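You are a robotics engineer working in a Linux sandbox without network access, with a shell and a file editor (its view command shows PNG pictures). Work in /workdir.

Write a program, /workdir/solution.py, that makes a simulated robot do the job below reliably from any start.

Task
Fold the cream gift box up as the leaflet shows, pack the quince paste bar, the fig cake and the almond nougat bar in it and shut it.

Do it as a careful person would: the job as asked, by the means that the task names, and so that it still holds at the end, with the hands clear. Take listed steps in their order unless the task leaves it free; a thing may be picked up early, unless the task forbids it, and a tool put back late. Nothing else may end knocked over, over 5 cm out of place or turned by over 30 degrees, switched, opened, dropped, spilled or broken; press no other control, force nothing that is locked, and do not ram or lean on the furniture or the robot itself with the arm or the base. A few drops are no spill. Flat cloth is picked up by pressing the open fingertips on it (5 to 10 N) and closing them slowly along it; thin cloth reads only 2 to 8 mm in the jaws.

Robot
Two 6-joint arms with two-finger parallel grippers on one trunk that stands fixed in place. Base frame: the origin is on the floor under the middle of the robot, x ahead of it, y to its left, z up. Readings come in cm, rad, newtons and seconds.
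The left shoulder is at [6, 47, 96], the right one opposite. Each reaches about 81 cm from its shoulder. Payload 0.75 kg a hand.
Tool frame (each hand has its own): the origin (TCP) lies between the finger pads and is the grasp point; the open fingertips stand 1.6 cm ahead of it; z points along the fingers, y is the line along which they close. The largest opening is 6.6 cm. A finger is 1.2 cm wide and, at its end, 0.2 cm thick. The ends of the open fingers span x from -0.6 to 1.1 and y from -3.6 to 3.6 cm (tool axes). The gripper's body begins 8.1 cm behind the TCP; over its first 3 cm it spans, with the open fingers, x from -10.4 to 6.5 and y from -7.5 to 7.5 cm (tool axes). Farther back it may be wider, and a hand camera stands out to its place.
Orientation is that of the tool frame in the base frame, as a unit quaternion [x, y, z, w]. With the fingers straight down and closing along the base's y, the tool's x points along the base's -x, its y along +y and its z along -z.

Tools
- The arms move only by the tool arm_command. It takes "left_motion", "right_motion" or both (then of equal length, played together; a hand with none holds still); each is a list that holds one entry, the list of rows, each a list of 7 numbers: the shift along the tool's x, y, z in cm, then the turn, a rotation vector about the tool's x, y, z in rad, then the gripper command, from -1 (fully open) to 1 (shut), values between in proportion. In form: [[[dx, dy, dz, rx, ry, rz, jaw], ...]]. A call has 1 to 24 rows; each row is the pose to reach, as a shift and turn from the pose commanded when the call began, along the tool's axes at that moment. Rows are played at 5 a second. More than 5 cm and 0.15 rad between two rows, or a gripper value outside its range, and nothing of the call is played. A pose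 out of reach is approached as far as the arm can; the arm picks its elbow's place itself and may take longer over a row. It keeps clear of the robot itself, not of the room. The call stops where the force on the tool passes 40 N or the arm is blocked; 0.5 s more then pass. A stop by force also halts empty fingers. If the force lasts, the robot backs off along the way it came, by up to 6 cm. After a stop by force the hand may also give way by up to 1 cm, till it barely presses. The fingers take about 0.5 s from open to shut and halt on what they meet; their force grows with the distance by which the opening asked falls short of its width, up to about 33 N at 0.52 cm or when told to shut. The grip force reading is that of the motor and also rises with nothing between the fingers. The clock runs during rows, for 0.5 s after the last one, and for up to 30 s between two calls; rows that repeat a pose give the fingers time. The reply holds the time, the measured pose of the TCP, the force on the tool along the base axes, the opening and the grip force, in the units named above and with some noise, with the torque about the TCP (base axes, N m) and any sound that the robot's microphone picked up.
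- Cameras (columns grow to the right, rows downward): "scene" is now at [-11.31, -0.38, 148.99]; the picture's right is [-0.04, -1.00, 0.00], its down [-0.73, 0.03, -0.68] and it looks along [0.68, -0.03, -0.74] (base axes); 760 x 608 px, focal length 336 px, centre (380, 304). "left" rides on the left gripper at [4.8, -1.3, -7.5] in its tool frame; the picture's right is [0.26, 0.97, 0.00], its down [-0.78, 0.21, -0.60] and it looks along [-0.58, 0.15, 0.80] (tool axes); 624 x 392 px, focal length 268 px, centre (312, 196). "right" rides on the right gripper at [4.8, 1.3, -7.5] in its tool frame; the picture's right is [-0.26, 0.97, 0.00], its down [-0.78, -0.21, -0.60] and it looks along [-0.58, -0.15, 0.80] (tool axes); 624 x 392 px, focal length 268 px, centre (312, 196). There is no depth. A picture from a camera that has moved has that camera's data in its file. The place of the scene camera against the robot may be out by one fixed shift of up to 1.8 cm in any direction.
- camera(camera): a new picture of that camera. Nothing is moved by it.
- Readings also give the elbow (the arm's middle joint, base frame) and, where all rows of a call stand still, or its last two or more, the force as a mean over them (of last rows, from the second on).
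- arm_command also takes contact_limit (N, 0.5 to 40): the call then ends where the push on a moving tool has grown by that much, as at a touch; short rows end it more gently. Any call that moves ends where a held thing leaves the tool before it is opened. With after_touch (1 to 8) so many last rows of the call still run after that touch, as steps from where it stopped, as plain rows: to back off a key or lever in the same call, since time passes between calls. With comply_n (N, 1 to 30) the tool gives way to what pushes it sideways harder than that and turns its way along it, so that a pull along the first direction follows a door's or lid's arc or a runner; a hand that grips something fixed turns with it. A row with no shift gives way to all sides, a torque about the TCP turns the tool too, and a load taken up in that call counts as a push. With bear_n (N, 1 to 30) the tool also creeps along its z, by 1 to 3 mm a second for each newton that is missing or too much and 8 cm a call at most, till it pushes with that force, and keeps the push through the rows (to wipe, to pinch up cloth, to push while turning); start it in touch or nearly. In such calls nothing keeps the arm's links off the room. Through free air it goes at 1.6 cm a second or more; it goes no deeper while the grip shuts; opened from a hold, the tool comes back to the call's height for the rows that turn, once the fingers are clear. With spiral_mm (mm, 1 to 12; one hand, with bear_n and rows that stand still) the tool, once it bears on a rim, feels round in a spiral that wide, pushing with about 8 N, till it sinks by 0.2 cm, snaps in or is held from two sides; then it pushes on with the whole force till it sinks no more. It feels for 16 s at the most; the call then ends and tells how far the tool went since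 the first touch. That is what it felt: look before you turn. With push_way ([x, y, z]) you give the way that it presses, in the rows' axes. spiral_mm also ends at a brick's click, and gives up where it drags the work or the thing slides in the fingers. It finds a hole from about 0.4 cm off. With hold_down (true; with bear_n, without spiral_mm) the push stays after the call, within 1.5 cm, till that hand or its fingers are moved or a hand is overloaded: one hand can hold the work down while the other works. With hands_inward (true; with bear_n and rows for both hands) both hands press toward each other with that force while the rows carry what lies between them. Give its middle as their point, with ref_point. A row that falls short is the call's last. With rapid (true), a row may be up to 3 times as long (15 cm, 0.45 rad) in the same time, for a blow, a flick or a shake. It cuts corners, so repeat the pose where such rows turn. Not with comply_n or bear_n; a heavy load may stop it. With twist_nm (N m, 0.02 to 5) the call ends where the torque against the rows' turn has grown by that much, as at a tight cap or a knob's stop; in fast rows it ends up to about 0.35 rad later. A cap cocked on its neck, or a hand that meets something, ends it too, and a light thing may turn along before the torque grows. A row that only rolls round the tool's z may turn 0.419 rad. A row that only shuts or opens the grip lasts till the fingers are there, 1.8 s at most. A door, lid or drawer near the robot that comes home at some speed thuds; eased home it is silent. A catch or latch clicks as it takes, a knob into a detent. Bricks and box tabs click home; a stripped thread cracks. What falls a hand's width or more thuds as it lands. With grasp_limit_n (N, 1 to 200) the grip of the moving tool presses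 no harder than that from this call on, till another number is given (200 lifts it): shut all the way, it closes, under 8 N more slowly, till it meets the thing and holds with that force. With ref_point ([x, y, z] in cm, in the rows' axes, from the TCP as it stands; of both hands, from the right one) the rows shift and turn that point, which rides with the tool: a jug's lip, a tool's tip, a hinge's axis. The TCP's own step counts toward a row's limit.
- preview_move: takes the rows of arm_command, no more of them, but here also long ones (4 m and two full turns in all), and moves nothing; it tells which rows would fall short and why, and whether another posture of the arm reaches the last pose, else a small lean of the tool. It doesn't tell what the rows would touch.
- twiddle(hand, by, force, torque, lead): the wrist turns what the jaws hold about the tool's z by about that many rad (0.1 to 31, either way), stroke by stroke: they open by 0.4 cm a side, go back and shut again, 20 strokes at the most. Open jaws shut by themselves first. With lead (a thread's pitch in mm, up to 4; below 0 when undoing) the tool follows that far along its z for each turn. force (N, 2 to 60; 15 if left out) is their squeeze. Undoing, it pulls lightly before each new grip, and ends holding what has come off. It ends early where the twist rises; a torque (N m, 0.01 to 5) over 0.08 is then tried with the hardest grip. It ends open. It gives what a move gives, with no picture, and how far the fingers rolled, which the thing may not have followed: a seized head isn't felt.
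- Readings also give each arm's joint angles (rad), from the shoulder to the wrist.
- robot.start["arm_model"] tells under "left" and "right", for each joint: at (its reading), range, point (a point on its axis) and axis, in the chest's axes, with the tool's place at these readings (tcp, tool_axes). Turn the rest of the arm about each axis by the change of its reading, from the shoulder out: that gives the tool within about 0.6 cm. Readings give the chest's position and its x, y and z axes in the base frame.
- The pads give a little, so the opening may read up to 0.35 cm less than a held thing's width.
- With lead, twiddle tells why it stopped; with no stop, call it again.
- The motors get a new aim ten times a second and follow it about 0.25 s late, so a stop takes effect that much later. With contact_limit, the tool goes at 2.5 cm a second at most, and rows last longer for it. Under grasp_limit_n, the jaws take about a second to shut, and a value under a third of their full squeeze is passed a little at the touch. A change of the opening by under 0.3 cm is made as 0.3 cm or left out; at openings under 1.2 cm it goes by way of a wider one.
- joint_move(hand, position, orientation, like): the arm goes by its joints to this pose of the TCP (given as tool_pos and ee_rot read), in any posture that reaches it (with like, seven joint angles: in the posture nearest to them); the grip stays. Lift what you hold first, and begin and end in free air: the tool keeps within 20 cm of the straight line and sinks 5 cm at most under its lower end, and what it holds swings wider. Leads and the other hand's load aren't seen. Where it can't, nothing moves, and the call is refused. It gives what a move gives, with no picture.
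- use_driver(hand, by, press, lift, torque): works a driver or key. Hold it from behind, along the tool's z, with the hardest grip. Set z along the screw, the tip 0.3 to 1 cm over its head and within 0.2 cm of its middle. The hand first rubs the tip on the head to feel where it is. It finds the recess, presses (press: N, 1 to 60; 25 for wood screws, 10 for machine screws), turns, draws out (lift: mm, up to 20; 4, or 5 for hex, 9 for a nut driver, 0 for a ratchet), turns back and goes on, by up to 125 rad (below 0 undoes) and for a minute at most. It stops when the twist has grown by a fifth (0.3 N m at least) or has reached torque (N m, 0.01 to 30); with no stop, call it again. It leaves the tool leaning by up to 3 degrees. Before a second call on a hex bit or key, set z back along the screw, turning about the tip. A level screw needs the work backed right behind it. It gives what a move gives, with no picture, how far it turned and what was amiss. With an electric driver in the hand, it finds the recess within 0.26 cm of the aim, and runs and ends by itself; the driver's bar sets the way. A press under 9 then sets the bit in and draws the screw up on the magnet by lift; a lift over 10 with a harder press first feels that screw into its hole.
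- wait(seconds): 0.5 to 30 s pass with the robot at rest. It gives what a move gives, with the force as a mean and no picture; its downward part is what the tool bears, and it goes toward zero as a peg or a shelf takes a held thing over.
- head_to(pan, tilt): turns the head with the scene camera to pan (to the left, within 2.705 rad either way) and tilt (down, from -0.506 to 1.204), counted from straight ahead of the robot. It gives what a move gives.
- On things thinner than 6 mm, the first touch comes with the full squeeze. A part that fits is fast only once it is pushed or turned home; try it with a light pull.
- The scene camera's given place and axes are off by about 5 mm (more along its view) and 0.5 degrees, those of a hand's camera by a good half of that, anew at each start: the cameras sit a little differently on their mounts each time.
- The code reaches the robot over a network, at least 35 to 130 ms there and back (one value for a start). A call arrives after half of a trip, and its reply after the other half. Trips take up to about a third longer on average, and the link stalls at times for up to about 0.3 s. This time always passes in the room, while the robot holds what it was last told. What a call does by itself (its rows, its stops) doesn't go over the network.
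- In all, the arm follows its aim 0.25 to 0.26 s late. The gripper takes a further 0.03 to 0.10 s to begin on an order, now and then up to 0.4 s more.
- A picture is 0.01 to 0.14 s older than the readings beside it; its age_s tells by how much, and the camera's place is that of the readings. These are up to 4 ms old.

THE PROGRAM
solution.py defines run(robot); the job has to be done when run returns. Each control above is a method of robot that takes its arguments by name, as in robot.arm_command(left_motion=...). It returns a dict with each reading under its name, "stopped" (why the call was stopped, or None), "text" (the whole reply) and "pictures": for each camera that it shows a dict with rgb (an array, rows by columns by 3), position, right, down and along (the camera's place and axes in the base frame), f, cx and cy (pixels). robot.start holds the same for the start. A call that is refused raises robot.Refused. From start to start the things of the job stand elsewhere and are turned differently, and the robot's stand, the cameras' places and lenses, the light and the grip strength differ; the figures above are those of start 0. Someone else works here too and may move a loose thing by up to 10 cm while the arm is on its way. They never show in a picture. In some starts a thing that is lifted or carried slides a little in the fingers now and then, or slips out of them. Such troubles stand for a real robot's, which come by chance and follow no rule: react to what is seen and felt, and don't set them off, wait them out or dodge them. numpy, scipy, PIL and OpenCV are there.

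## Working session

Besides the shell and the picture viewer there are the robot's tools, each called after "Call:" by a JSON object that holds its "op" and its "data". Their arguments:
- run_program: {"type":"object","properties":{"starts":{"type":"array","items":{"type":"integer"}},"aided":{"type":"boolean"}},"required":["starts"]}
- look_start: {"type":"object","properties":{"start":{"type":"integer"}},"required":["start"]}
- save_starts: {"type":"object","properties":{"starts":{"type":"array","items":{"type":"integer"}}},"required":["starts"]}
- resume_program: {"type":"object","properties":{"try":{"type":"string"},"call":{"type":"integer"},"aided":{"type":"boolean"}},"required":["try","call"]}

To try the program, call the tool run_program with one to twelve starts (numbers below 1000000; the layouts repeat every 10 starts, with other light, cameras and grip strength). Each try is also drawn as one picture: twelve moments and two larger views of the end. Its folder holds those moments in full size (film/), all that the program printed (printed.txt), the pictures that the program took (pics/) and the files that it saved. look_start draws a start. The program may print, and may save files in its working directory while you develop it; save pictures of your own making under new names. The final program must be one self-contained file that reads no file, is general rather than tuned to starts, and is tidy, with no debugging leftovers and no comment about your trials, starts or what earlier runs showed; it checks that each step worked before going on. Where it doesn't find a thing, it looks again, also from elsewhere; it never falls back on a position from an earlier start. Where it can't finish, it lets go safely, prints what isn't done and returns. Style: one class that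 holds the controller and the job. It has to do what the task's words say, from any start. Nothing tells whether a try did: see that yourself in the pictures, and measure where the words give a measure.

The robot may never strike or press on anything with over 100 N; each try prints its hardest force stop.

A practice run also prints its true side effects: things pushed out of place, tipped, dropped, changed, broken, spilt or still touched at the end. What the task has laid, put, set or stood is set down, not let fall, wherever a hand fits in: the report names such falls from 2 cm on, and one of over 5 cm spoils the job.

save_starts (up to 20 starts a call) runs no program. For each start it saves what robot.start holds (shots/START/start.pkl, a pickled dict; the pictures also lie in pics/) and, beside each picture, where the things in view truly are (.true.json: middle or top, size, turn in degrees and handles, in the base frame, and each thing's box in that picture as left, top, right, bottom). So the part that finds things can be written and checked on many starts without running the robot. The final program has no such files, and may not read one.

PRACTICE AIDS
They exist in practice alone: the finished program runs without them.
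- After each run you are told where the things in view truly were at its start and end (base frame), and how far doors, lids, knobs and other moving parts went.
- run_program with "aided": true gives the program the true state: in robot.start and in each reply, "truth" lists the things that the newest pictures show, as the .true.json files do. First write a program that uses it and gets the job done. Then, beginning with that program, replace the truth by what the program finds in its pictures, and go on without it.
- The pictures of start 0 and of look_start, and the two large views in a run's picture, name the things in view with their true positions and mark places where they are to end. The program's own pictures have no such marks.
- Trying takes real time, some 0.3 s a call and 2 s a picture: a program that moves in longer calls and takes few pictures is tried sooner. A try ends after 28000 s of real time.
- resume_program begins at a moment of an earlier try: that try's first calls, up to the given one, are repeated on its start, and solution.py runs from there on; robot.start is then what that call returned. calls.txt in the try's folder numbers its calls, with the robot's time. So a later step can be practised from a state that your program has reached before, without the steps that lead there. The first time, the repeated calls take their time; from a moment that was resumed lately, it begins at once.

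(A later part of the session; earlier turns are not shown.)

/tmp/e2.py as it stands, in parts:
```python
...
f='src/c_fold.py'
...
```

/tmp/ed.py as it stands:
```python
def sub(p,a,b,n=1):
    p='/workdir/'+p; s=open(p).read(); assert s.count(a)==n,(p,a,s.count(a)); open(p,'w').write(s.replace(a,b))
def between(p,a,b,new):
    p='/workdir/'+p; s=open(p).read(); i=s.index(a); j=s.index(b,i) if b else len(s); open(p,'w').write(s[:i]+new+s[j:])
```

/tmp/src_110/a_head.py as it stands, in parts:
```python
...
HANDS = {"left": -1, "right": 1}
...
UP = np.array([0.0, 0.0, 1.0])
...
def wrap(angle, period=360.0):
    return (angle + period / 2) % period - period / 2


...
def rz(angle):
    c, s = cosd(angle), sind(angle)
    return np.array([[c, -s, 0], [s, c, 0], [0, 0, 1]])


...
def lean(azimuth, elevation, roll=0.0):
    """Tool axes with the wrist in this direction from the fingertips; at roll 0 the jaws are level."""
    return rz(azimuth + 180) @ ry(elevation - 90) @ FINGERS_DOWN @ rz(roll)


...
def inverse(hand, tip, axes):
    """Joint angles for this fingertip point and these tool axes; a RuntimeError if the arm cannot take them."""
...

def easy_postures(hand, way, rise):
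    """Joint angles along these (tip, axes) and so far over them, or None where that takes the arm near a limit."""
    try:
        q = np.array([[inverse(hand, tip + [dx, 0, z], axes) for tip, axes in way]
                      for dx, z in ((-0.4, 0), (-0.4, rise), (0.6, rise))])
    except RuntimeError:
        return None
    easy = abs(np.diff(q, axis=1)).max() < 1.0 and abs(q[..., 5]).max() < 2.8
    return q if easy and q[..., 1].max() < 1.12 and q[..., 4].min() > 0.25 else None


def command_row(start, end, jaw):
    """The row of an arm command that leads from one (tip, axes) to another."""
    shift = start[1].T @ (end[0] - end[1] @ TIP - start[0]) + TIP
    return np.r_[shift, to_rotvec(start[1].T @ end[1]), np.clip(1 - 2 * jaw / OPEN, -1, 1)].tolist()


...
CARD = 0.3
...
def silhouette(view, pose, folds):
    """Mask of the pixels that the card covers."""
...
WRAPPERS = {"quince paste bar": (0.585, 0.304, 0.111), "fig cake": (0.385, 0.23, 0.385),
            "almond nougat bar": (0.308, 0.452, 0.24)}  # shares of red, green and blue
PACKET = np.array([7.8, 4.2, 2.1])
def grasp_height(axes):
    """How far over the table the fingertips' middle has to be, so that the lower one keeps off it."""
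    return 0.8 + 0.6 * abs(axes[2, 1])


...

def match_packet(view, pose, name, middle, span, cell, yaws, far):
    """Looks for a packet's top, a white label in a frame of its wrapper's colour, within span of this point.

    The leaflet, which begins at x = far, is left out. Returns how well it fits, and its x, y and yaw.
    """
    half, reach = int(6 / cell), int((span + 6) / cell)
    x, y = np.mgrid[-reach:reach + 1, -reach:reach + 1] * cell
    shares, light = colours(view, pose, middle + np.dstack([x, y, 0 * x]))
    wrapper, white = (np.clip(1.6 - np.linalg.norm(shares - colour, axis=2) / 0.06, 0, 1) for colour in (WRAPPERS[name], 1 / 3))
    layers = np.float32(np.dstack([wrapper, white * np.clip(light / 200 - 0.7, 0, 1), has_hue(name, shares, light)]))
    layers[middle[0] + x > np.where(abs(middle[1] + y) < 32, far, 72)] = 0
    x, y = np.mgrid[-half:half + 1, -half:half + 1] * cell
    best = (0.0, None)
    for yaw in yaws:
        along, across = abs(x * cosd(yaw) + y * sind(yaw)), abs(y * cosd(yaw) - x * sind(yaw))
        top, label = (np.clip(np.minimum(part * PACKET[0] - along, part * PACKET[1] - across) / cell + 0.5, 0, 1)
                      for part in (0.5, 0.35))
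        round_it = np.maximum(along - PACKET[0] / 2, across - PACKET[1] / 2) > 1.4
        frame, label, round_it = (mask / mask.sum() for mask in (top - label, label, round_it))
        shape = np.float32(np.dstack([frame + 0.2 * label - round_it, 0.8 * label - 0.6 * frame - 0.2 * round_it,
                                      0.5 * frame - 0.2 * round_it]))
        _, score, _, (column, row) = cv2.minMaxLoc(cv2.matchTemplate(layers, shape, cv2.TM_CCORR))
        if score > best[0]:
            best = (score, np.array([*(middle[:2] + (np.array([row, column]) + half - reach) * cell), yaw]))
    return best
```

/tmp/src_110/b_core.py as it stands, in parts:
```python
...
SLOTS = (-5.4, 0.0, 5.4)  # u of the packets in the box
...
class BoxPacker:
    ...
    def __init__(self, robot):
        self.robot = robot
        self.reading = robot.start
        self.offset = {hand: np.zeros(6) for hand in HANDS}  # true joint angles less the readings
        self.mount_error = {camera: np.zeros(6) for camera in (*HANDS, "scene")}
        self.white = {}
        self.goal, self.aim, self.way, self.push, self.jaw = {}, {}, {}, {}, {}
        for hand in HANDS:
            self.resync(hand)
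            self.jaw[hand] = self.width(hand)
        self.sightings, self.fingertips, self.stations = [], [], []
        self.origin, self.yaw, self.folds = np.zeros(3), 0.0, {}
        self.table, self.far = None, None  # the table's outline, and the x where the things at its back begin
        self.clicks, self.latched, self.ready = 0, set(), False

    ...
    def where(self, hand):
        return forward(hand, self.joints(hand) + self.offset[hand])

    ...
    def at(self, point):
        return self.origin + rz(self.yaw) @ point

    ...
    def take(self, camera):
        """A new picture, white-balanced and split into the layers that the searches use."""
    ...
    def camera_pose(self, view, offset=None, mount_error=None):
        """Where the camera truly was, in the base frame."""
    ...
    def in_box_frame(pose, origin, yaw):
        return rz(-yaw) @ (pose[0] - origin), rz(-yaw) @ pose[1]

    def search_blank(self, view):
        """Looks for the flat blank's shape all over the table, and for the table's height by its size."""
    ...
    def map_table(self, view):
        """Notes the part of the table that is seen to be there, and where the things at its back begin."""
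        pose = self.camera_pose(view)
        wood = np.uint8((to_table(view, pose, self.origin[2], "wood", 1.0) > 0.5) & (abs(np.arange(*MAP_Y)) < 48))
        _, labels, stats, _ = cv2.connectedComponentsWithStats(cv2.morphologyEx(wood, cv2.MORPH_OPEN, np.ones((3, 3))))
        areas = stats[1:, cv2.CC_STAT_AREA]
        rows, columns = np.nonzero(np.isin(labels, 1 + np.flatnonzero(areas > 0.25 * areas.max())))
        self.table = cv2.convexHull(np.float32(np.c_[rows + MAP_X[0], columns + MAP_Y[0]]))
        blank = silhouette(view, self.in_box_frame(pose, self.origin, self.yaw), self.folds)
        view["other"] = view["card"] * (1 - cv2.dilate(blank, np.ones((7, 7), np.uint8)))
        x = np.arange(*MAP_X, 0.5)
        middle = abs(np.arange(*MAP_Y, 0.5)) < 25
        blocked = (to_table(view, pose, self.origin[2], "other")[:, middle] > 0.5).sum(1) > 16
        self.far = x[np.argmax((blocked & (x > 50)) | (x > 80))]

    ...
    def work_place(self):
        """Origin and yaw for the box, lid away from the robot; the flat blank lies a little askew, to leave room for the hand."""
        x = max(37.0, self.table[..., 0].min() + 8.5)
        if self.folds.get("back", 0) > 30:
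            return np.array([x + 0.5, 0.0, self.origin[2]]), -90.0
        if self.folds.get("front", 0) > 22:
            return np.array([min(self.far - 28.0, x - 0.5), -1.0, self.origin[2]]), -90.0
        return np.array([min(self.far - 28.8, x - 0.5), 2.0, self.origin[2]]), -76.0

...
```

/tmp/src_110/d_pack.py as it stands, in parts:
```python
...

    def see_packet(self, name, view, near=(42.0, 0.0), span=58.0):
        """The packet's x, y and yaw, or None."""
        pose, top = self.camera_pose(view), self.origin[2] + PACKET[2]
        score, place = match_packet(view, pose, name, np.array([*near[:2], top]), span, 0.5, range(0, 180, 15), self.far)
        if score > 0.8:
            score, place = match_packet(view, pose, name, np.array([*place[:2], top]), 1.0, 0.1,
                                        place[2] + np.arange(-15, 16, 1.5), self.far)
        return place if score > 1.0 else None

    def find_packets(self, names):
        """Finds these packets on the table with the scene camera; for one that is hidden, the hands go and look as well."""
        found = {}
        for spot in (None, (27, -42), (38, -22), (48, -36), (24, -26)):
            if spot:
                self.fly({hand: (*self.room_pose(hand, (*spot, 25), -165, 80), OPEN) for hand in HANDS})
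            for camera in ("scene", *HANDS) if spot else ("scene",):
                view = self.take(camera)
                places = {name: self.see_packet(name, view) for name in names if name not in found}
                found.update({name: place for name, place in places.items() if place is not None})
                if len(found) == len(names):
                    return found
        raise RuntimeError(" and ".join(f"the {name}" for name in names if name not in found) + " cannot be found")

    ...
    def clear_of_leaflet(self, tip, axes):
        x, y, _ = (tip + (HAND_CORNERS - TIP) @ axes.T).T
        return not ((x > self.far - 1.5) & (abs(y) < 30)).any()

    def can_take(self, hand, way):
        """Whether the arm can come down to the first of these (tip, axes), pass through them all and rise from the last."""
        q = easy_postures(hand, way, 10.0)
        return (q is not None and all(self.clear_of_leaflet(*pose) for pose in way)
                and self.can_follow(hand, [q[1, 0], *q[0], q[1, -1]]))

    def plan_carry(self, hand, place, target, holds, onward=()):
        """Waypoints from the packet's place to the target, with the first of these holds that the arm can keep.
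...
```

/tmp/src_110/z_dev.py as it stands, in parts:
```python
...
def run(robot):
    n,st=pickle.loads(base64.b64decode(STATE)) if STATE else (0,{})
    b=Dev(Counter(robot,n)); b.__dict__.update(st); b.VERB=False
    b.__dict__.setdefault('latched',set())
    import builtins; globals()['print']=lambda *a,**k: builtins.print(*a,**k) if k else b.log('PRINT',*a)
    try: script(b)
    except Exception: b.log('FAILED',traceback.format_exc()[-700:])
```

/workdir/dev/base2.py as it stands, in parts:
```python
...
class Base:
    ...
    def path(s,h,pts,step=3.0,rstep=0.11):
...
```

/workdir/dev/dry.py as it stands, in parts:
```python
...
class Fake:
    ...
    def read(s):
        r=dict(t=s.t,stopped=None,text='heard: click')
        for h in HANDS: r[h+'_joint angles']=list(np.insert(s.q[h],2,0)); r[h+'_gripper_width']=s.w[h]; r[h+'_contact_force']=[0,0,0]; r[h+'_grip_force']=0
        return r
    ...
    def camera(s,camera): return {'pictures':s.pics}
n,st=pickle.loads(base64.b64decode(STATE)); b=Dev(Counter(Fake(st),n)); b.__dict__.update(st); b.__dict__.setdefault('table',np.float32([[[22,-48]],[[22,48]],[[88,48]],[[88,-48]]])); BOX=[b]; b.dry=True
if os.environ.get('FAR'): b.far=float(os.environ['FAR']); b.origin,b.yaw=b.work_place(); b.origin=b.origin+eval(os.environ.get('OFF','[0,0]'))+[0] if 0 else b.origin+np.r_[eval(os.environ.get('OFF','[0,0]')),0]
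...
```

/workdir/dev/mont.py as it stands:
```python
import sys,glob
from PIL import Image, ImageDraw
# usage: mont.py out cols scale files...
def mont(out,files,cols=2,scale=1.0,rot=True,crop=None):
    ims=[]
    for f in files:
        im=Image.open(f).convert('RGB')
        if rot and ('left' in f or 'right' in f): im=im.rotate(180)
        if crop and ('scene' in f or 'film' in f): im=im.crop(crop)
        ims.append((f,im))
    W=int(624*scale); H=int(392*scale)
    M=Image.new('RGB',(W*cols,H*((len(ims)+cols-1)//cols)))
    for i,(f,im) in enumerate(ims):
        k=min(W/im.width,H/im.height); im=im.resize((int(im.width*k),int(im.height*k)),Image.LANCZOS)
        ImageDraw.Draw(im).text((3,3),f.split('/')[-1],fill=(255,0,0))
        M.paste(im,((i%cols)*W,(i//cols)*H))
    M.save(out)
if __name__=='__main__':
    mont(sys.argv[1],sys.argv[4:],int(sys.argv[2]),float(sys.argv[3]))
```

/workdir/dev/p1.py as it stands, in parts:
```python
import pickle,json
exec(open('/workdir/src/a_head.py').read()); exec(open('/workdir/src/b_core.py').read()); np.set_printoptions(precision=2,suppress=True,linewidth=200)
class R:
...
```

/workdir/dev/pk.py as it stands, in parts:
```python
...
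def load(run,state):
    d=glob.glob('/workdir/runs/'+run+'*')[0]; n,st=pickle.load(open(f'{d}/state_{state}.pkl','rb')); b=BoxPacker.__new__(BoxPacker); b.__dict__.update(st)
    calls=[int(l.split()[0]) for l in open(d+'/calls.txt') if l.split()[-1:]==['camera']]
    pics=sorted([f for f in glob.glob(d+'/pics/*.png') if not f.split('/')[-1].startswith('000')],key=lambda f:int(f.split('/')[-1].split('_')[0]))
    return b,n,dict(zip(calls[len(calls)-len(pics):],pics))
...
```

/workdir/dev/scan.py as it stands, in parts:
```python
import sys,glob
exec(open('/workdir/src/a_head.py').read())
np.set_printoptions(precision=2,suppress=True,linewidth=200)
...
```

View /workdir/runs/110_start72/film.png

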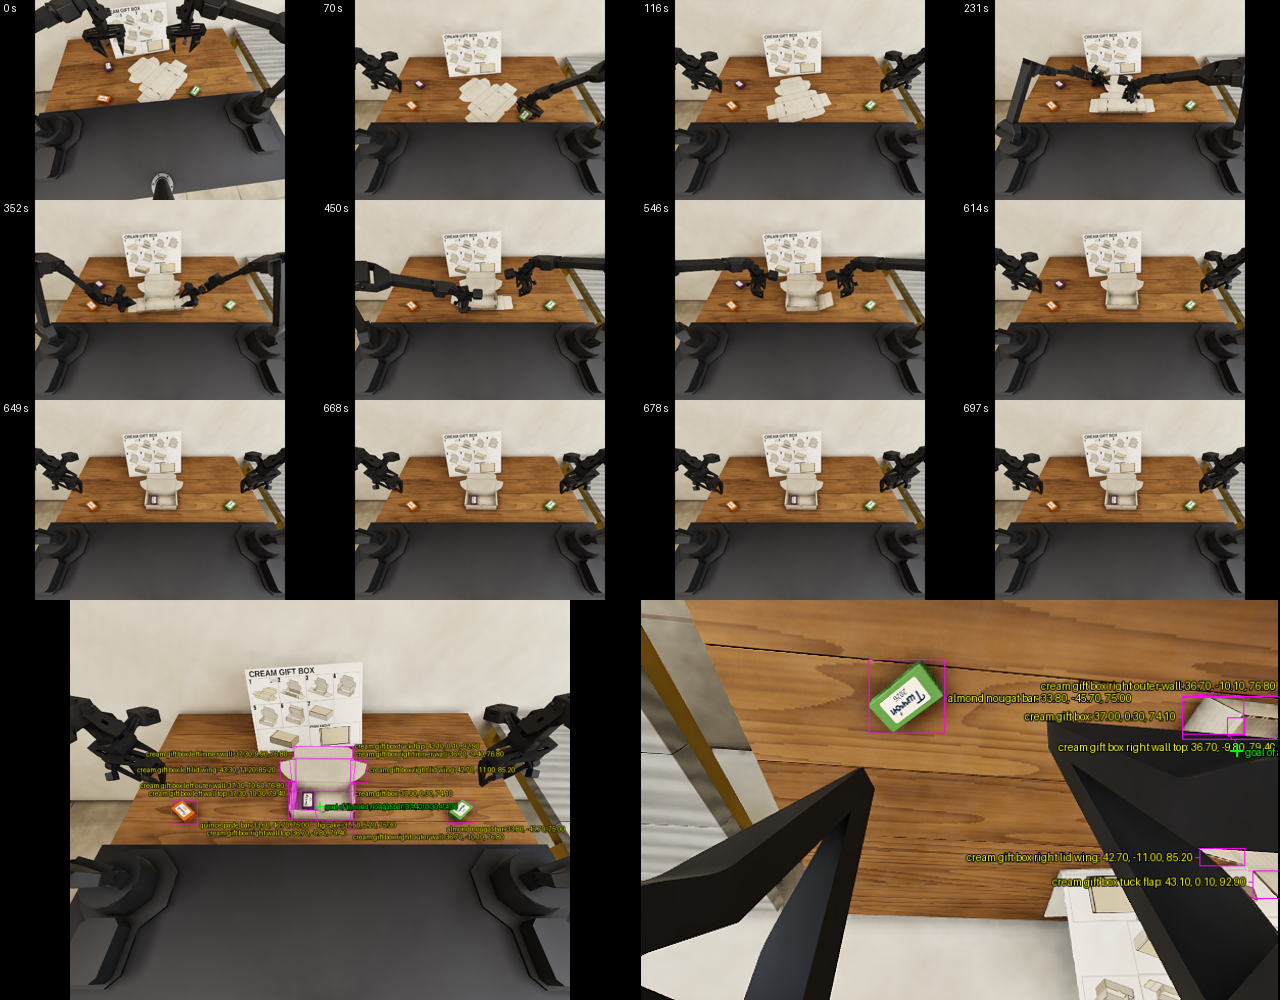

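View /workdir/runs/110_start70/film.png

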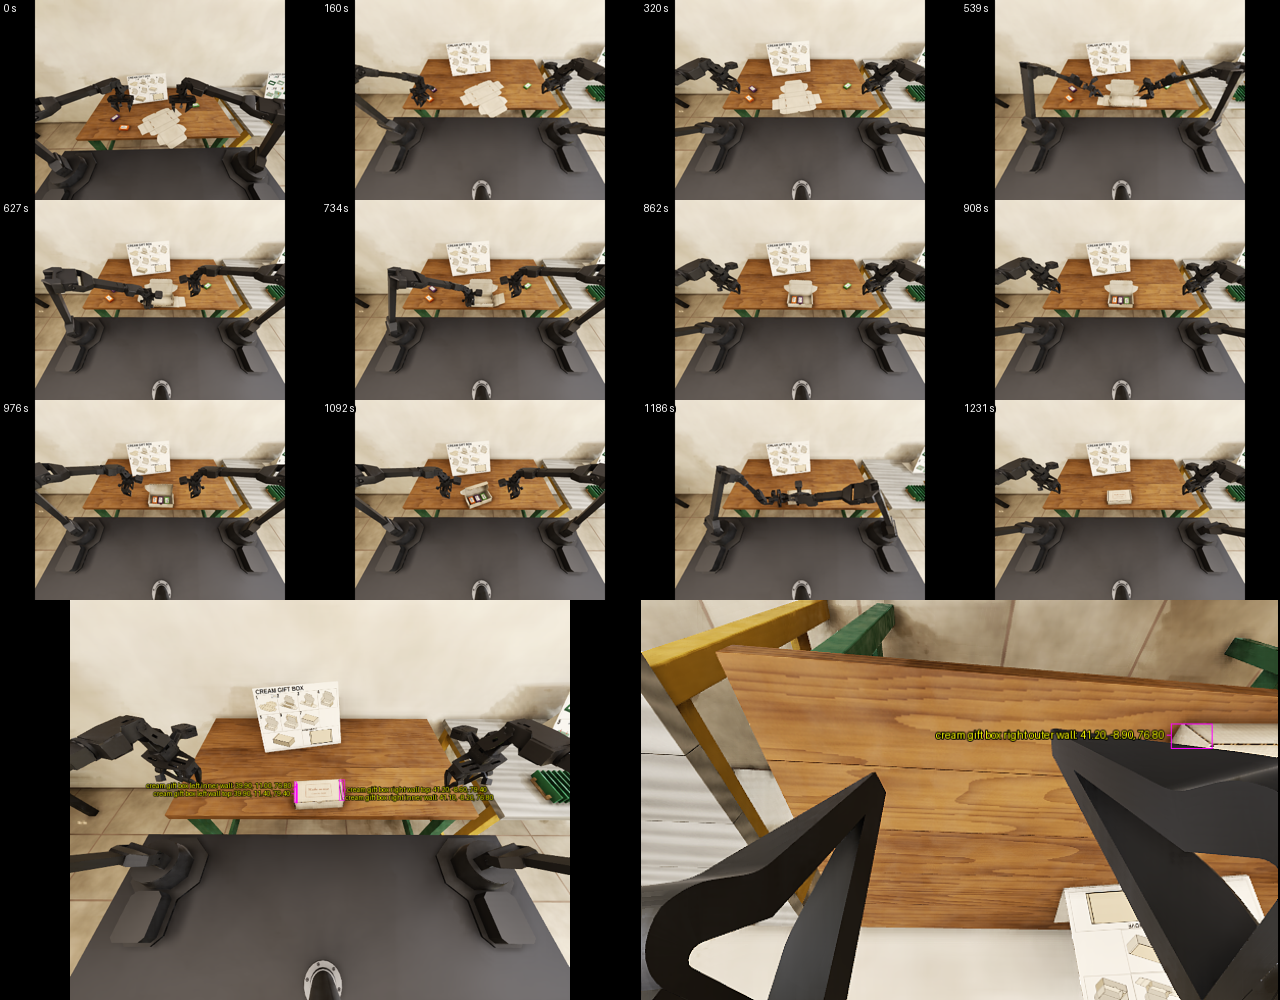

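```bash
cd /workdir && cat > dev/plan72.py <<'E'
import glob,pickle,numpy as np
src=''.join(open(p).read() for p in sorted(glob.glob('/workdir/src/[a-y]_*.py'))); exec(src)
np.set_printoptions(precision=2,suppress=True,linewidth=200)
n,st=pickle.load(open('/workdir/runs/101_start65/state_cleared.pkl','rb'))
class Sim(BoxPacker):
    def __init__(s): s.__dict__.update(pickle.loads(pickle.dumps(st)))
    def can_follow(s,*a): return True
b=Sim(); b.far=63; b.origin[:2]=(37.2,0.3); b.yaw=-92
hold = rz(-90) @ lean(-90, 75, 180)
for place in ([33.6,46.7,49],[33.2,46.7,49],[32.8,46.7,49],[32.8,47,45],[34,46,50]):
  for slot in SLOTS:
    hand='left'; place=np.array(place,float)
    beside, inside = (b.at([u, v, grasp_height(hold)]) for u, v in ((HANDS[hand] * 23.0, 0.0), (slot, 0.35)))
    onward = [beside + 9.2 * UP, inside + 9.2 * UP, inside + CARD * UP]
    target=np.array([*beside[:2], b.yaw + 90])
    least = wrap(target[2] - place[2], 180); turn=least
    start, end = (np.array([*point[:2], b.origin[2] + grasp_height(hold)]) for point in (place, target))
    way = [(start + part * (end - start) + 2.5 * UP, rz(target[2] - (1 - part) * turn) @ hold) for part in np.linspace(0, 1, 6)]
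    way = [(start, way[0][1]), *way]+[(p,way[-1][1]) for p in onward]
    try:
        q = np.array([[inverse(hand, tip + [dx, 0, z], axes) for tip, axes in way] for dx, z in ((-0.4, 0), (-0.4, 10), (0.6, 10))])
        print(place,slot,bool(b.plan_carry(hand,place,target,[hold],onward)),'diff %.2f roll %.2f sh %.2f pitch %.2f'%(abs(np.diff(q,axis=1)).max(),abs(q[...,5]).max(),q[...,1].max(),q[...,4].min()),[b.clear_of_leaflet(*p) for p in way].count(False))
    except RuntimeError as e: print(place,slot,e)
print(q[1])
E
python3 dev/plan72.py; python3 - <<'E'
import glob
from PIL import Image
print(open('/workdir/runs/110_start70/calls.txt').read().count('\n'))
E
sed -n 14,200p runs/110_start70/calls.txt | awk '{printf "%s:%s:%s ",$1,$2,substr($4,1,3)}'
```

```text
[33.6 46.7 49. ] -5.4 True diff 0.63 roll 2.37 sh 0.73 pitch 0.33 0
[33.6 46.7 49. ] 0.0 True diff 0.96 roll 2.37 sh 0.87 pitch 0.33 0
[33.6 46.7 49. ] 5.4 the left arm is too short
[33.2 46.7 49. ] -5.4 True diff 0.63 roll 2.37 sh 0.73 pitch 0.32 0
[33.2 46.7 49. ] 0.0 True diff 0.96 roll 2.37 sh 0.87 pitch 0.32 0
[33.2 46.7 49. ] 5.4 the left arm is too short
[32.8 46.7 49. ] -5.4 True diff 0.63 roll 2.37 sh 0.73 pitch 0.32 0
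[32.8 46.7 49. ] 0.0 True diff 0.96 roll 2.37 sh 0.87 pitch 0.32 0
[32.8 46.7 49. ] 5.4 the left arm is too short
[32.8 47.  45. ] -5.4 True diff 0.63 roll 2.37 sh 0.73 pitch 0.29 0
[32.8 47.  45. ] 0.0 True diff 0.96 roll 2.37 sh 0.87 pitch 0.29 0
[32.8 47.  45. ] 5.4 the left arm is too short
[34. 46. 50.] -5.4 True diff 0.63 roll 2.37 sh 0.73 pitch 0.35 0
[34. 46. 50.] 0.0 True diff 0.96 roll 2.37 sh 0.87 pitch 0.35 0
[34. 46. 50.] 5.4 the left arm is too short
[[ 0.23 -0.11  2.44 -0.36  0.72 -1.78]
 [ 0.23 -0.17  2.41 -0.32  0.82 -1.83]
 [ 0.37 -0.14  2.37 -0.32  0.81 -1.87]
 [ 0.5  -0.08  2.31 -0.31  0.8  -1.93]
 [ 0.6  -0.02  2.23 -0.29  0.79 -2.02]
 [ 0.68  0.05  2.14 -0.27  0.79 -2.14]
 [ 0.74  0.13  2.03 -0.24  0.79 -2.28]
 [ 0.74  0.03  1.92 -0.2   1.01 -2.34]
 [ 1.07  0.65  0.97 -0.23  1.39 -2.08]
 [ 1.07  0.72  1.15 -0.25  1.15 -2.02]]
700
14:15.3:cam 15:15.9:cam 16:16.1:cam 17:16.8:pre 18:20.9:arm 19:22.1:arm 20:22.2:cam 21:24.0:arm 22:26.2:arm 23:29.2:arm 24:30.0:arm 25:31.3:arm 26:33.1:arm 27:34.7:arm 28:35.7:arm 29:38.9:arm 30:38.9:cam 31:39.6:pre 32:42.0:arm 33:43.1:arm 34:43.2:cam 35:45.0:arm 36:47.2:arm 37:51.2:arm 38:52.0:arm 39:53.4:arm 40:54.8:arm 41:56.3:arm 42:57.3:arm 43:60.5:arm 44:60.5:cam 45:61.2:pre 46:64.8:arm 47:66.1:arm 48:69.7:arm 49:71.3:arm 50:74.5:arm 51:74.6:cam 52:75.2:pre 53:79.5:arm 54:80.7:arm 55:80.7:cam 56:82.6:arm 57:84.8:arm 58:87.5:arm 59:88.3:arm 60:89.7:arm 61:91.5:arm 62:93.1:arm 63:94.5:arm 64:97.7:arm 65:97.8:cam 66:98.4:pre 67:101.8:arm 68:102.9:arm 69:103.0:cam 70:104.4:arm 71:107.8:arm 72:107.8:cam 73:108.6:pre 74:112.1:arm 75:113.3:arm 76:113.4:cam 77:114.8:arm 78:118.4:arm 79:118.4:cam 80:119.2:pre 81:119.2:pre 82:119.3:pre 83:119.3:pre 84:121.3:arm 85:122.7:arm 86:126.3:arm 87:127.8:arm 88:129.8:arm 89:129.9:cam 90:130.6:pre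 91:134.2:arm 92:135.4:arm 93:135.4:cam 94:136.8:arm 95:140.4:arm 96:140.5:cam 97:141.2:pre 98:144.6:arm 99:145.7:arm 100:145.8:cam 101:147.2:arm 102:150.6:arm 103:150.6:cam 104:151.4:pre 105:151.4:pre 106:151.5:pre 107:153.5:arm 108:154.9:arm 109:158.5:arm 110:160.0:arm 111:162.0:arm 112:162.1:cam 113:162.8:pre 114:166.4:arm 115:167.6:arm 116:167.7:cam 117:169.1:arm 118:172.7:arm 119:172.7:cam 120:173.5:pre 121:173.6:pre 122:177.4:arm 123:178.5:arm 124:178.6:cam 125:180.0:arm 126:183.8:arm 127:187.2:arm 128:190.6:arm 129:191.6:hea 130:193.4:arm 131:193.5:cam 132:196.2:arm 133:196.3:cam 134:196.4:cam 135:198.1:arm 136:198.2:cam 137:198.3:cam 138:201.6:arm 139:201.7:cam 140:201.8:cam 141:204.5:arm 142:204.6:cam 143:205.0:cam 144:205.2:cam 145:206.0:cam 146:209.5:arm 147:210.9:arm 148:212.5:arm 149:213.9:arm 150:215.7:arm 151:218.8:arm 152:218.9:cam 153:222.6:arm 154:223.9:arm 155:225.5:arm 156:230.3:arm 157:232.3:arm 158:235.1:arm 159:235.2:cam 160:239.0:arm 161:240.5:arm 162:242.1:arm 163:247.5:arm 164:248.2:arm 165:250.2:arm 166:253.4:arm 167:253.5:cam 168:257.2:arm 169:258.6:arm 170:260.2:arm 171:265.6:arm 172:267.4:arm 173:269.4:arm 174:272.9:arm 175:273.0:cam 176:276.5:arm 177:277.9:arm 178:279.5:arm 179:283.4:arm 180:285.4:arm 181:289.3:arm 182:289.4:cam 183:292.6:arm 184:294.2:arm 185:295.8:arm 186:297.8:arm 187:299.8:arm 188:302.9:arm 189:302.9:cam 190:303.1:cam 191:306.1:arm 192:306.2:cam 193:306.3:cam 194:308.0:arm 195:308.1:cam 196:308.2:cam 197:311.7:arm 198:311.8:cam 199:311.9:cam 200:316.1:arm 
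```

```bash
cd /workdir && ls runs/110_start70/pics/*.png | xargs -n1 basename | sed 's/.png//' | tr '\n' ' '; echo; P=runs/110_start70/pics; python3 - <<'E'
import glob,sys
sys.path.insert(0,'/workdir/dev')
from mont import mont
fs=sorted(glob.glob('/workdir/runs/110_start70/pics/*.png'))
sel=[f for f in fs if 20<int(f.split('/')[-1][:3])<150]
hands=[f for f in sel if 'scene' not in f][:9]
sc=[f for f in sel if 'scene' in f][1:10:3]
mont('/workdir/v/a.png',hands+sc,3,0.8,crop=(150,150,610,440))
E
```

```text
000_left 000_right 000_scene 003_scene 005_left 006_right 009_left 010_right 012_left 013_right 016_scene 017_scene 018_scene 023_left 035_scene 039_left 052_scene 061_scene 066_right 078_scene 083_left 086_scene 090_left 094_scene 105_scene 109_left 113_scene 117_left 121_scene 131_scene 135_left 139_scene 144_left 152_scene 154_left 155_right 157_left 158_right 160_left 161_right 164_scene 165_scene 166_scene 167_scene 175_scene 183_scene 192_scene 201_scene 209_scene 216_scene 217_scene 219_left 220_right 222_left 223_right 225_left 226_right 228_left 229_right 232_scene 236_scene 240_right 261_scene 262_left 263_right 265_scene 274_scene 275_left 276_right 278_scene 293_scene 305_scene 306_left 307_right 311_scene 326_scene 327_left 328_right 332_scene 349_scene 350_left 351_right 355_scene 372_scene 373_left 374_right 376_scene 395_scene 396_left 397_right 399_scene 418_scene 419_left 420_right 422_scene 427_scene 428_left 459_scene 460_left 461_right 463_scene 468_scene 469_right 500_scene 501_left 502_right 504_scene 505_scene 509_left 513_scene 523_scene 524_scene 528_left 532_scene 542_scene 543_scene 547_left 550_scene 554_right 558_scene 568_scene 570_scene 574_scene 603_scene 604_left 605_right 609_scene 636_scene 637_left 638_right 642_scene 669_scene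 670_left 671_right 675_scene 681_scene 682_left 683_right 687_scene 725_scene 726_left 727_right 731_scene 738_scene 739_left 740_right 
```

View /workdir/v/a.png

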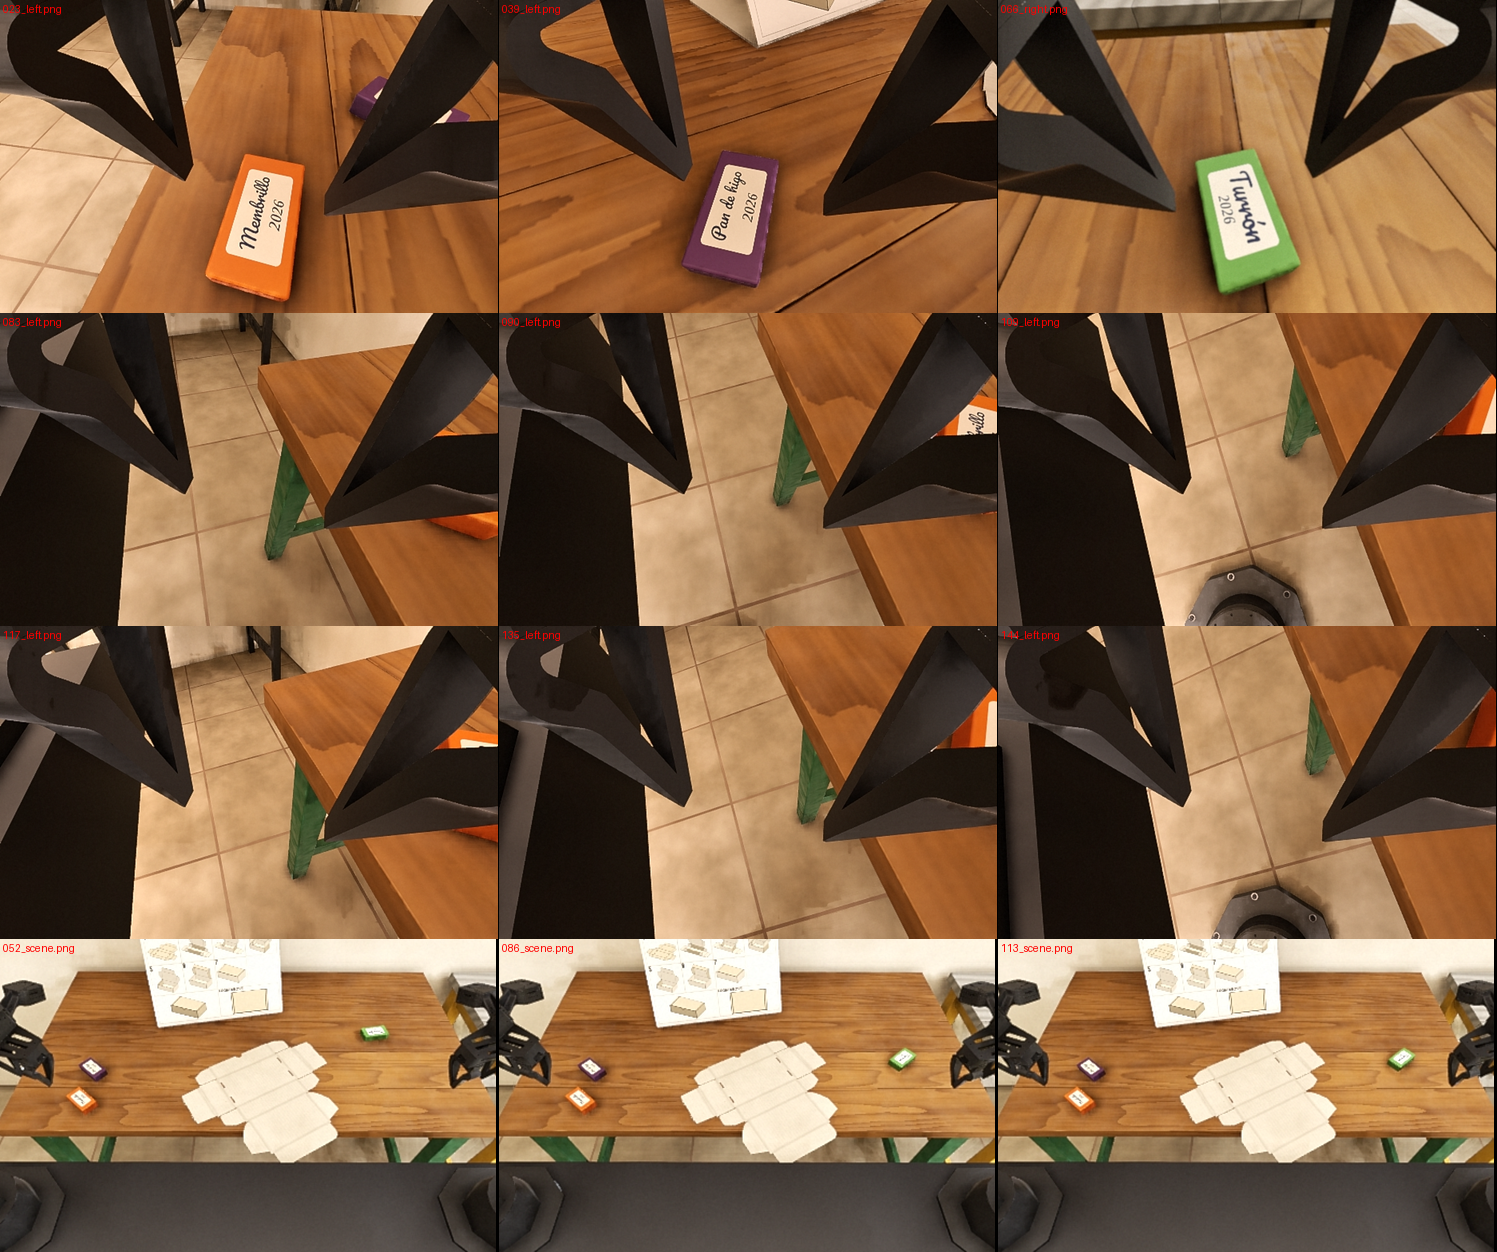

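```bash
cd /workdir && cat > dev/pk70.py <<'E'
import glob,pickle,json,sys,numpy as np
from PIL import Image
src=''.join(open(p).read() for p in sorted(glob.glob('/workdir/src/[a-y]_*.py'))); exec(src)
np.set_printoptions(precision=1,suppress=True,linewidth=200)
class R:
    def camera(s,camera):
        j=json.load(open(s.f[:-4]+'.json')); j['rgb']=np.array(Image.open(s.f).convert('RGB')); return {'pictures':{camera:j}}
class Sim(BoxPacker):
    def __init__(s): s.robot=R(); s.white={}; s.mount_error={'scene':np.zeros(6)}; s.stations=[]; s.origin=np.zeros(3); s.folds={}; s.yaw=0
d='/workdir/runs/110_start70/pics/'
b=Sim(); b.robot.f=d+'003_scene.png'; v=b.take('scene'); print(b.search_blank(v),b.origin,b.yaw); b.map_table(v); print('near',b.table[...,0].min(),'far',b.far)
for n in ('078','086','094','105','113'):
    b.robot.f=d+n+'_scene.png'; v=b.take('scene')
    print(n,{k[:3]:b.see_packet(k,v) for k in WRAPPERS})
E
head -c 600 runs/110_start70/pics/003_scene.json; echo; python3 dev/pk70.py; python3 - <<'E'
import glob,sys
sys.path.insert(0,'/workdir/dev')
from mont import mont
fs=sorted(glob.glob('/workdir/runs/110_start70/pics/*.png'))
sel=[f for f in fs if 570<int(f.split('/')[-1][:3])<690 and 'right' not in f]
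mont('/workdir/v/a.png',sel,4,0.62,crop=(270,210,510,360))
E
sed -n 545,660p runs/110_start70/calls.txt | awk '{printf "%s:%s:%s ",$1,$2,substr($4,1,3)}'
```

```text
{"position": [-12.17, 0.01, 147.89], "right": [0.0007, -1.0, 0.0], "down": [-0.813, -0.0006, -0.5823], "along": [0.5823, 0.0004, -0.813], "f": 302.6, "cx": 380.0, "cy": 304.0, "age_s": 0.047}
True [50.2 -2.6 74. ] 120.40066290821672
near 29.0 far 75.0
078 {'qui': array([41.4, 46. , 55.5]), 'fig': array([52.6, 45.9, 51. ]), 'alm': array([26.1, 46.4, 60. ])}
086 {'qui': array([41.4, 46. , 54. ]), 'fig': array([52.6, 45.9, 51. ]), 'alm': array([26. , 46.3, 60. ])}
094 {'qui': array([41.4, 46. , 55.5]), 'fig': array([52.6, 45.9, 49.5]), 'alm': array([26.1, 46.4, 60. ])}
105 {'qui': array([41.4, 46. , 55.5]), 'fig': array([52.6, 45.9, 49.5]), 'alm': array([26. , 46.3, 60. ])}
113 {'qui': array([41.4, 46. , 55.5]), 'fig': array([52.6, 45.9, 51. ]), 'alm': array([26.1, 46.4, 60. ])}
545:938.2:arm 546:939.5:arm 547:940.8:arm 548:942.0:arm 549:942.8:arm 550:944.0:arm 551:944.9:arm 552:945.9:arm 553:946.7:arm 554:949.7:arm 555:952.9:arm 556:958.2:arm 557:963.1:arm 558:966.3:arm 559:967.5:arm 560:973.4:arm 561:975.0:arm 562:975.9:arm 563:976.0:cam 564:976.1:cam 565:976.2:cam 566:978.9:arm 567:984.2:arm 568:985.6:arm 569:985.8:cam 570:987.6:arm 571:989.0:arm 572:991.0:arm 573:992.3:arm 574:993.1:arm 575:998.6:arm 576:1000.6:arm 577:1002.2:arm 578:1005.3:arm 579:1006.5:arm 580:1007.3:arm 581:1008.1:arm 582:1009.0:arm 583:1009.8:arm 584:1011.1:arm 585:1012.2:arm 586:1013.1:arm 587:1014.1:arm 588:1015.4:arm 589:1017.0:arm 590:1021.4:arm 591:1023.9:arm 592:1025.5:arm 593:1030.9:arm 594:1032.7:arm 595:1033.7:arm 596:1033.7:cam 597:1033.8:cam 598:1033.9:cam 599:1036.5:arm 600:1041.3:arm 601:1042.7:arm 602:1042.8:cam 603:1044.6:arm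 604:1045.9:arm 605:1047.9:arm 606:1049.9:arm 607:1050.7:arm 608:1056.2:arm 609:1058.3:arm 610:1059.9:arm 611:1062.5:arm 612:1063.3:arm 613:1064.6:arm 614:1065.4:arm 615:1066.6:arm 616:1067.9:arm 617:1068.7:arm 618:1069.7:arm 619:1070.7:arm 620:1072.1:arm 621:1072.9:arm 622:1074.5:arm 623:1079.4:arm 624:1081.7:arm 625:1083.3:arm 626:1088.9:arm 627:1090.5:arm 628:1091.5:arm 629:1091.5:cam 630:1091.6:cam 631:1091.7:cam 632:1094.3:arm 633:1098.9:arm 634:1100.3:arm 635:1100.3:cam 636:1103.7:arm 637:1107.4:arm 638:1108.6:arm 639:1113.6:arm 640:1115.6:arm 641:1115.6:cam 642:1115.7:cam 643:1115.8:cam 644:1118.4:arm 645:1124.1:arm 646:1125.5:arm 647:1125.6:cam 648:1127.4:arm 649:1128.8:arm 650:1130.8:arm 651:1132.9:arm 652:1134.1:arm 653:1140.0:arm 654:1141.2:arm 655:1142.7:arm 656:1145.8:arm 657:1147.1:arm 658:1147.9:arm 659:1149.2:arm 660:1150.0:arm 
```

View /workdir/v/a.png

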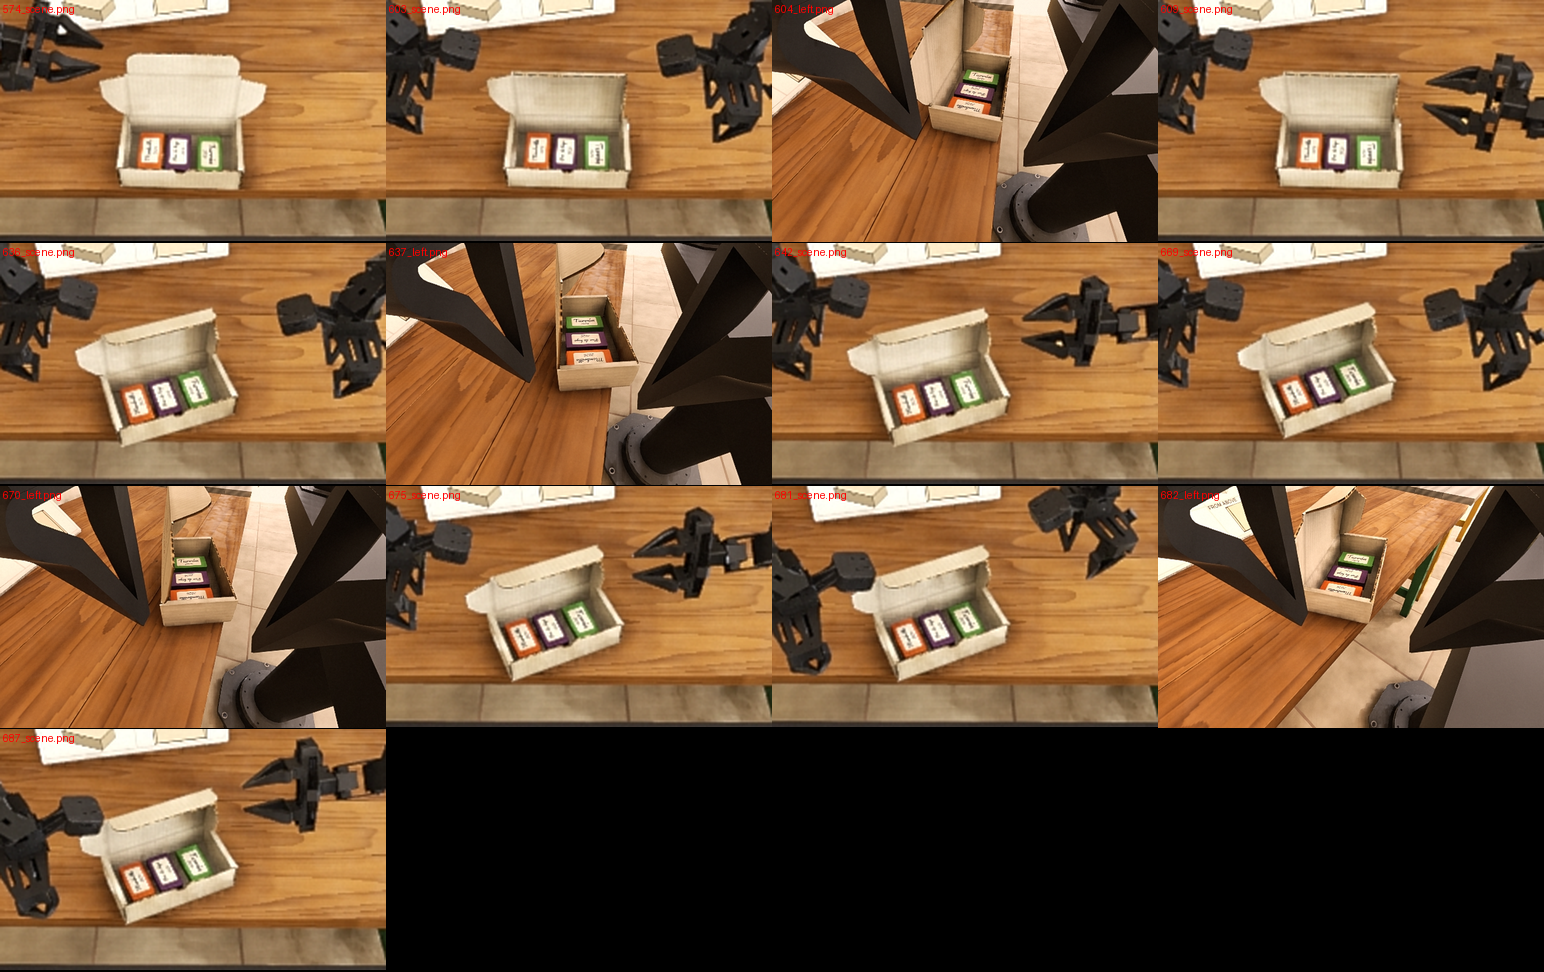

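```bash
cd /workdir && python3 - <<'E'
exec(open('/tmp/ed.py').read())
sub('src/a_head.py','def match_packet(view, pose, name, middle, span, cell, yaws, far):','def match_packet(view, pose, name, middle, span, cell, yaws, near, far):')
sub('src/a_head.py','''    The leaflet, which begins at x = far, is left out. Returns how well it fits, and its x, y and yaw.''','''    What lies before the table's edge at x = near is left out, and so is the leaflet, which begins at x = far.
    Returns how well it fits, and its x, y and yaw.''')
sub('src/a_head.py','''    layers[middle[0] + x > np.where(abs(middle[1] + y) < 32, far, 72)] = 0
''','''    layers[(middle[0] + x < near - 3) | (middle[0] + x > np.where(abs(middle[1] + y) < 32, far, 72))] = 0
''')
between('src/d_pack.py','''        pose, top = self.camera_pose(view), self.origin[2] + PACKET[2]''','    def find_packets','''        pose, top = self.camera_pose(view), self.origin[2] + PACKET[2]
        score, place = match_packet(view, pose, name, np.array([*around[:2], top]), span, 0.5, range(0, 180, 15),
                                    self.near, self.far)
        if score > 0.8:
            score, place = match_packet(view, pose, name, np.array([*place[:2], top]), 1.0, 0.1,
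                                        place[2] + np.arange(-15, 16, 1.5), self.near, self.far)
        return place if score > 1.0 else None

''')
sub('src/d_pack.py','def see_packet(self, name, view, near=(42.0, 0.0), span=58.0):','def see_packet(self, name, view, around=(42.0, 0.0), span=58.0):')
sub('src/b_core.py','''        self.table, self.far = None, None  # the table's outline, and the x where the things at its back begin
''','''        self.table = None  # its outline
        self.near, self.far = None, None  # the x of the table's edge, and where the things at its back begin
''')
sub('src/b_core.py','''        blank = silhouette(view, self.in_box_frame(pose, self.origin, self.yaw), self.folds)
''','''        self.near = self.table[..., 0].min()
        blank = silhouette(view, self.in_box_frame(pose, self.origin, self.yaw), self.folds)
''')
sub('src/b_core.py','x = max(37.0, self.table[..., 0].min() + 8.5)','x = max(37.0, self.near + 8.5)')
sub('src/z_dev.py',"    b.__dict__.setdefault('latched',set())\n","    b.__dict__.setdefault('latched',set())\n    if b.table is not None: b.near=b.table[...,0].min()\n")
between('src/a_head.py','def easy_postures','def command_row','''def easy_postures(hand, way, rise):
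    """Joint angles for coming down by rise, passing through these (tip, axes) and rising again.

    None where that takes the arm near a limit or makes its wrist flip.
    """
    way = [(way[0][0] + rise * UP, way[0][1]), *way, (way[-1][0] + rise * UP, way[-1][1])]
    try:
        q = np.array([[inverse(hand, tip + [dx, 0, 0], axes) for tip, axes in way] for dx in (-0.4, 0.6)])
    except RuntimeError:
        return None
    easy = abs(np.diff(q[..., 3:], axis=1)).max() < 1.0 and abs(q[..., 5]).max() < 2.8
    return q[0] if easy and q[..., 1].max() < 1.12 and q[..., 4].min() > 0.25 else None


''')
sub('src/d_pack.py','''        return (q is not None and all(self.clear_of_leaflet(*pose) for pose in way)
                and self.can_follow(hand, [q[1, 0], *q[0], q[1, -1]]))
''','''        return q is not None and all(self.clear_of_leaflet(*pose) for pose in way) and self.can_follow(hand, q)
''')
E
sed -i "s/b=Sim(); b.far=63;/b=Sim(); b.near=22; b.far=63;/" dev/plan72.py; sed -i "s/s.n=0$/s.n=0; s.near=s.table[...,0].min()/" dev/dragsim.py dev/dragsim2.py; sed -i "s/BOX=\[b\];/BOX=[b]; b.near=b.table[...,0].min();/" dev/dry.py
python3 dev/pk70.py; python3 dev/plan72.py | head -15; python3 - <<'E'
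import glob,json
# true near edge vs nearest packets
import re
for d in sorted(glob.glob('/workdir/runs/101_*')+glob.glob('/workdir/runs/083_*')):
    import pickle
    try: n,st=pickle.load(open(d+'/state_cleared.pkl','rb')); print(d[-7:],st['table'][...,0].min(),st['far'],end=' | ')
    except Exception as e: pass
E
```

```text
True [50.2 -2.6 74. ] 120.40066290821672
near 29.0 far 75.0
078 {'qui': array([41.4, 46. , 55.5]), 'fig': array([52.6, 45.9, 51. ]), 'alm': array([ 56.8, -47.2, 130.5])}
086 {'qui': array([41.4, 46. , 54. ]), 'fig': array([52.6, 45.9, 51. ]), 'alm': array([ 56.8, -47.2, 130.5])}
094 {'qui': array([41.4, 46. , 55.5]), 'fig': array([52.6, 45.9, 49.5]), 'alm': array([ 56.8, -47.2, 130.5])}
105 {'qui': array([41.4, 46. , 55.5]), 'fig': array([52.6, 45.9, 49.5]), 'alm': array([ 56.8, -47.2, 130.5])}
113 {'qui': array([41.4, 46. , 55.5]), 'fig': array([52.6, 45.9, 51. ]), 'alm': array([ 56.8, -47.2, 130.5])}
[33.6 46.7 49. ] -5.4 True diff 0.63 roll 2.37 sh 0.73 pitch 0.33 0
[33.6 46.7 49. ] 0.0 True diff 0.96 roll 2.37 sh 0.87 pitch 0.33 0
[33.6 46.7 49. ] 5.4 the left arm is too short
[33.2 46.7 49. ] -5.4 True diff 0.63 roll 2.37 sh 0.73 pitch 0.32 0
[33.2 46.7 49. ] 0.0 True diff 0.96 roll 2.37 sh 0.87 pitch 0.32 0
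[33.2 46.7 49. ] 5.4 the left arm is too short
[32.8 46.7 49. ] -5.4 True diff 0.63 roll 2.37 sh 0.73 pitch 0.32 0
[32.8 46.7 49. ] 0.0 True diff 0.96 roll 2.37 sh 0.87 pitch 0.32 0
[32.8 46.7 49. ] 5.4 the left arm is too short
[32.8 47.  45. ] -5.4 True diff 0.63 roll 2.37 sh 0.73 pitch 0.29 0
[32.8 47.  45. ] 0.0 True diff 0.96 roll 2.37 sh 0.87 pitch 0.29 0
[32.8 47.  45. ] 5.4 the left arm is too short
[34. 46. 50.] -5.4 True diff 0.63 roll 2.37 sh 0.73 pitch 0.35 0
[34. 46. 50.] 0.0 True diff 0.96 roll 2.37 sh 0.87 pitch 0.35 0
[34. 46. 50.] 5.4 the left arm is too short
start20 27.0 73.0 | start21 22.0 68.5 | start22 22.0 63.0 | start23 23.0 65.5 | start24 22.0 65.5 | start25 22.0 66.0 | start26 22.0 64.5 | start27 21.0 67.5 | start28 22.0 68.0 | start29 22.0 64.5 | start61 22.0 68.0 | start64 22.0 65.5 | start65 22.0 66.5 | start68 23.0 68.0 | start69 22.0 64.5 | 
```

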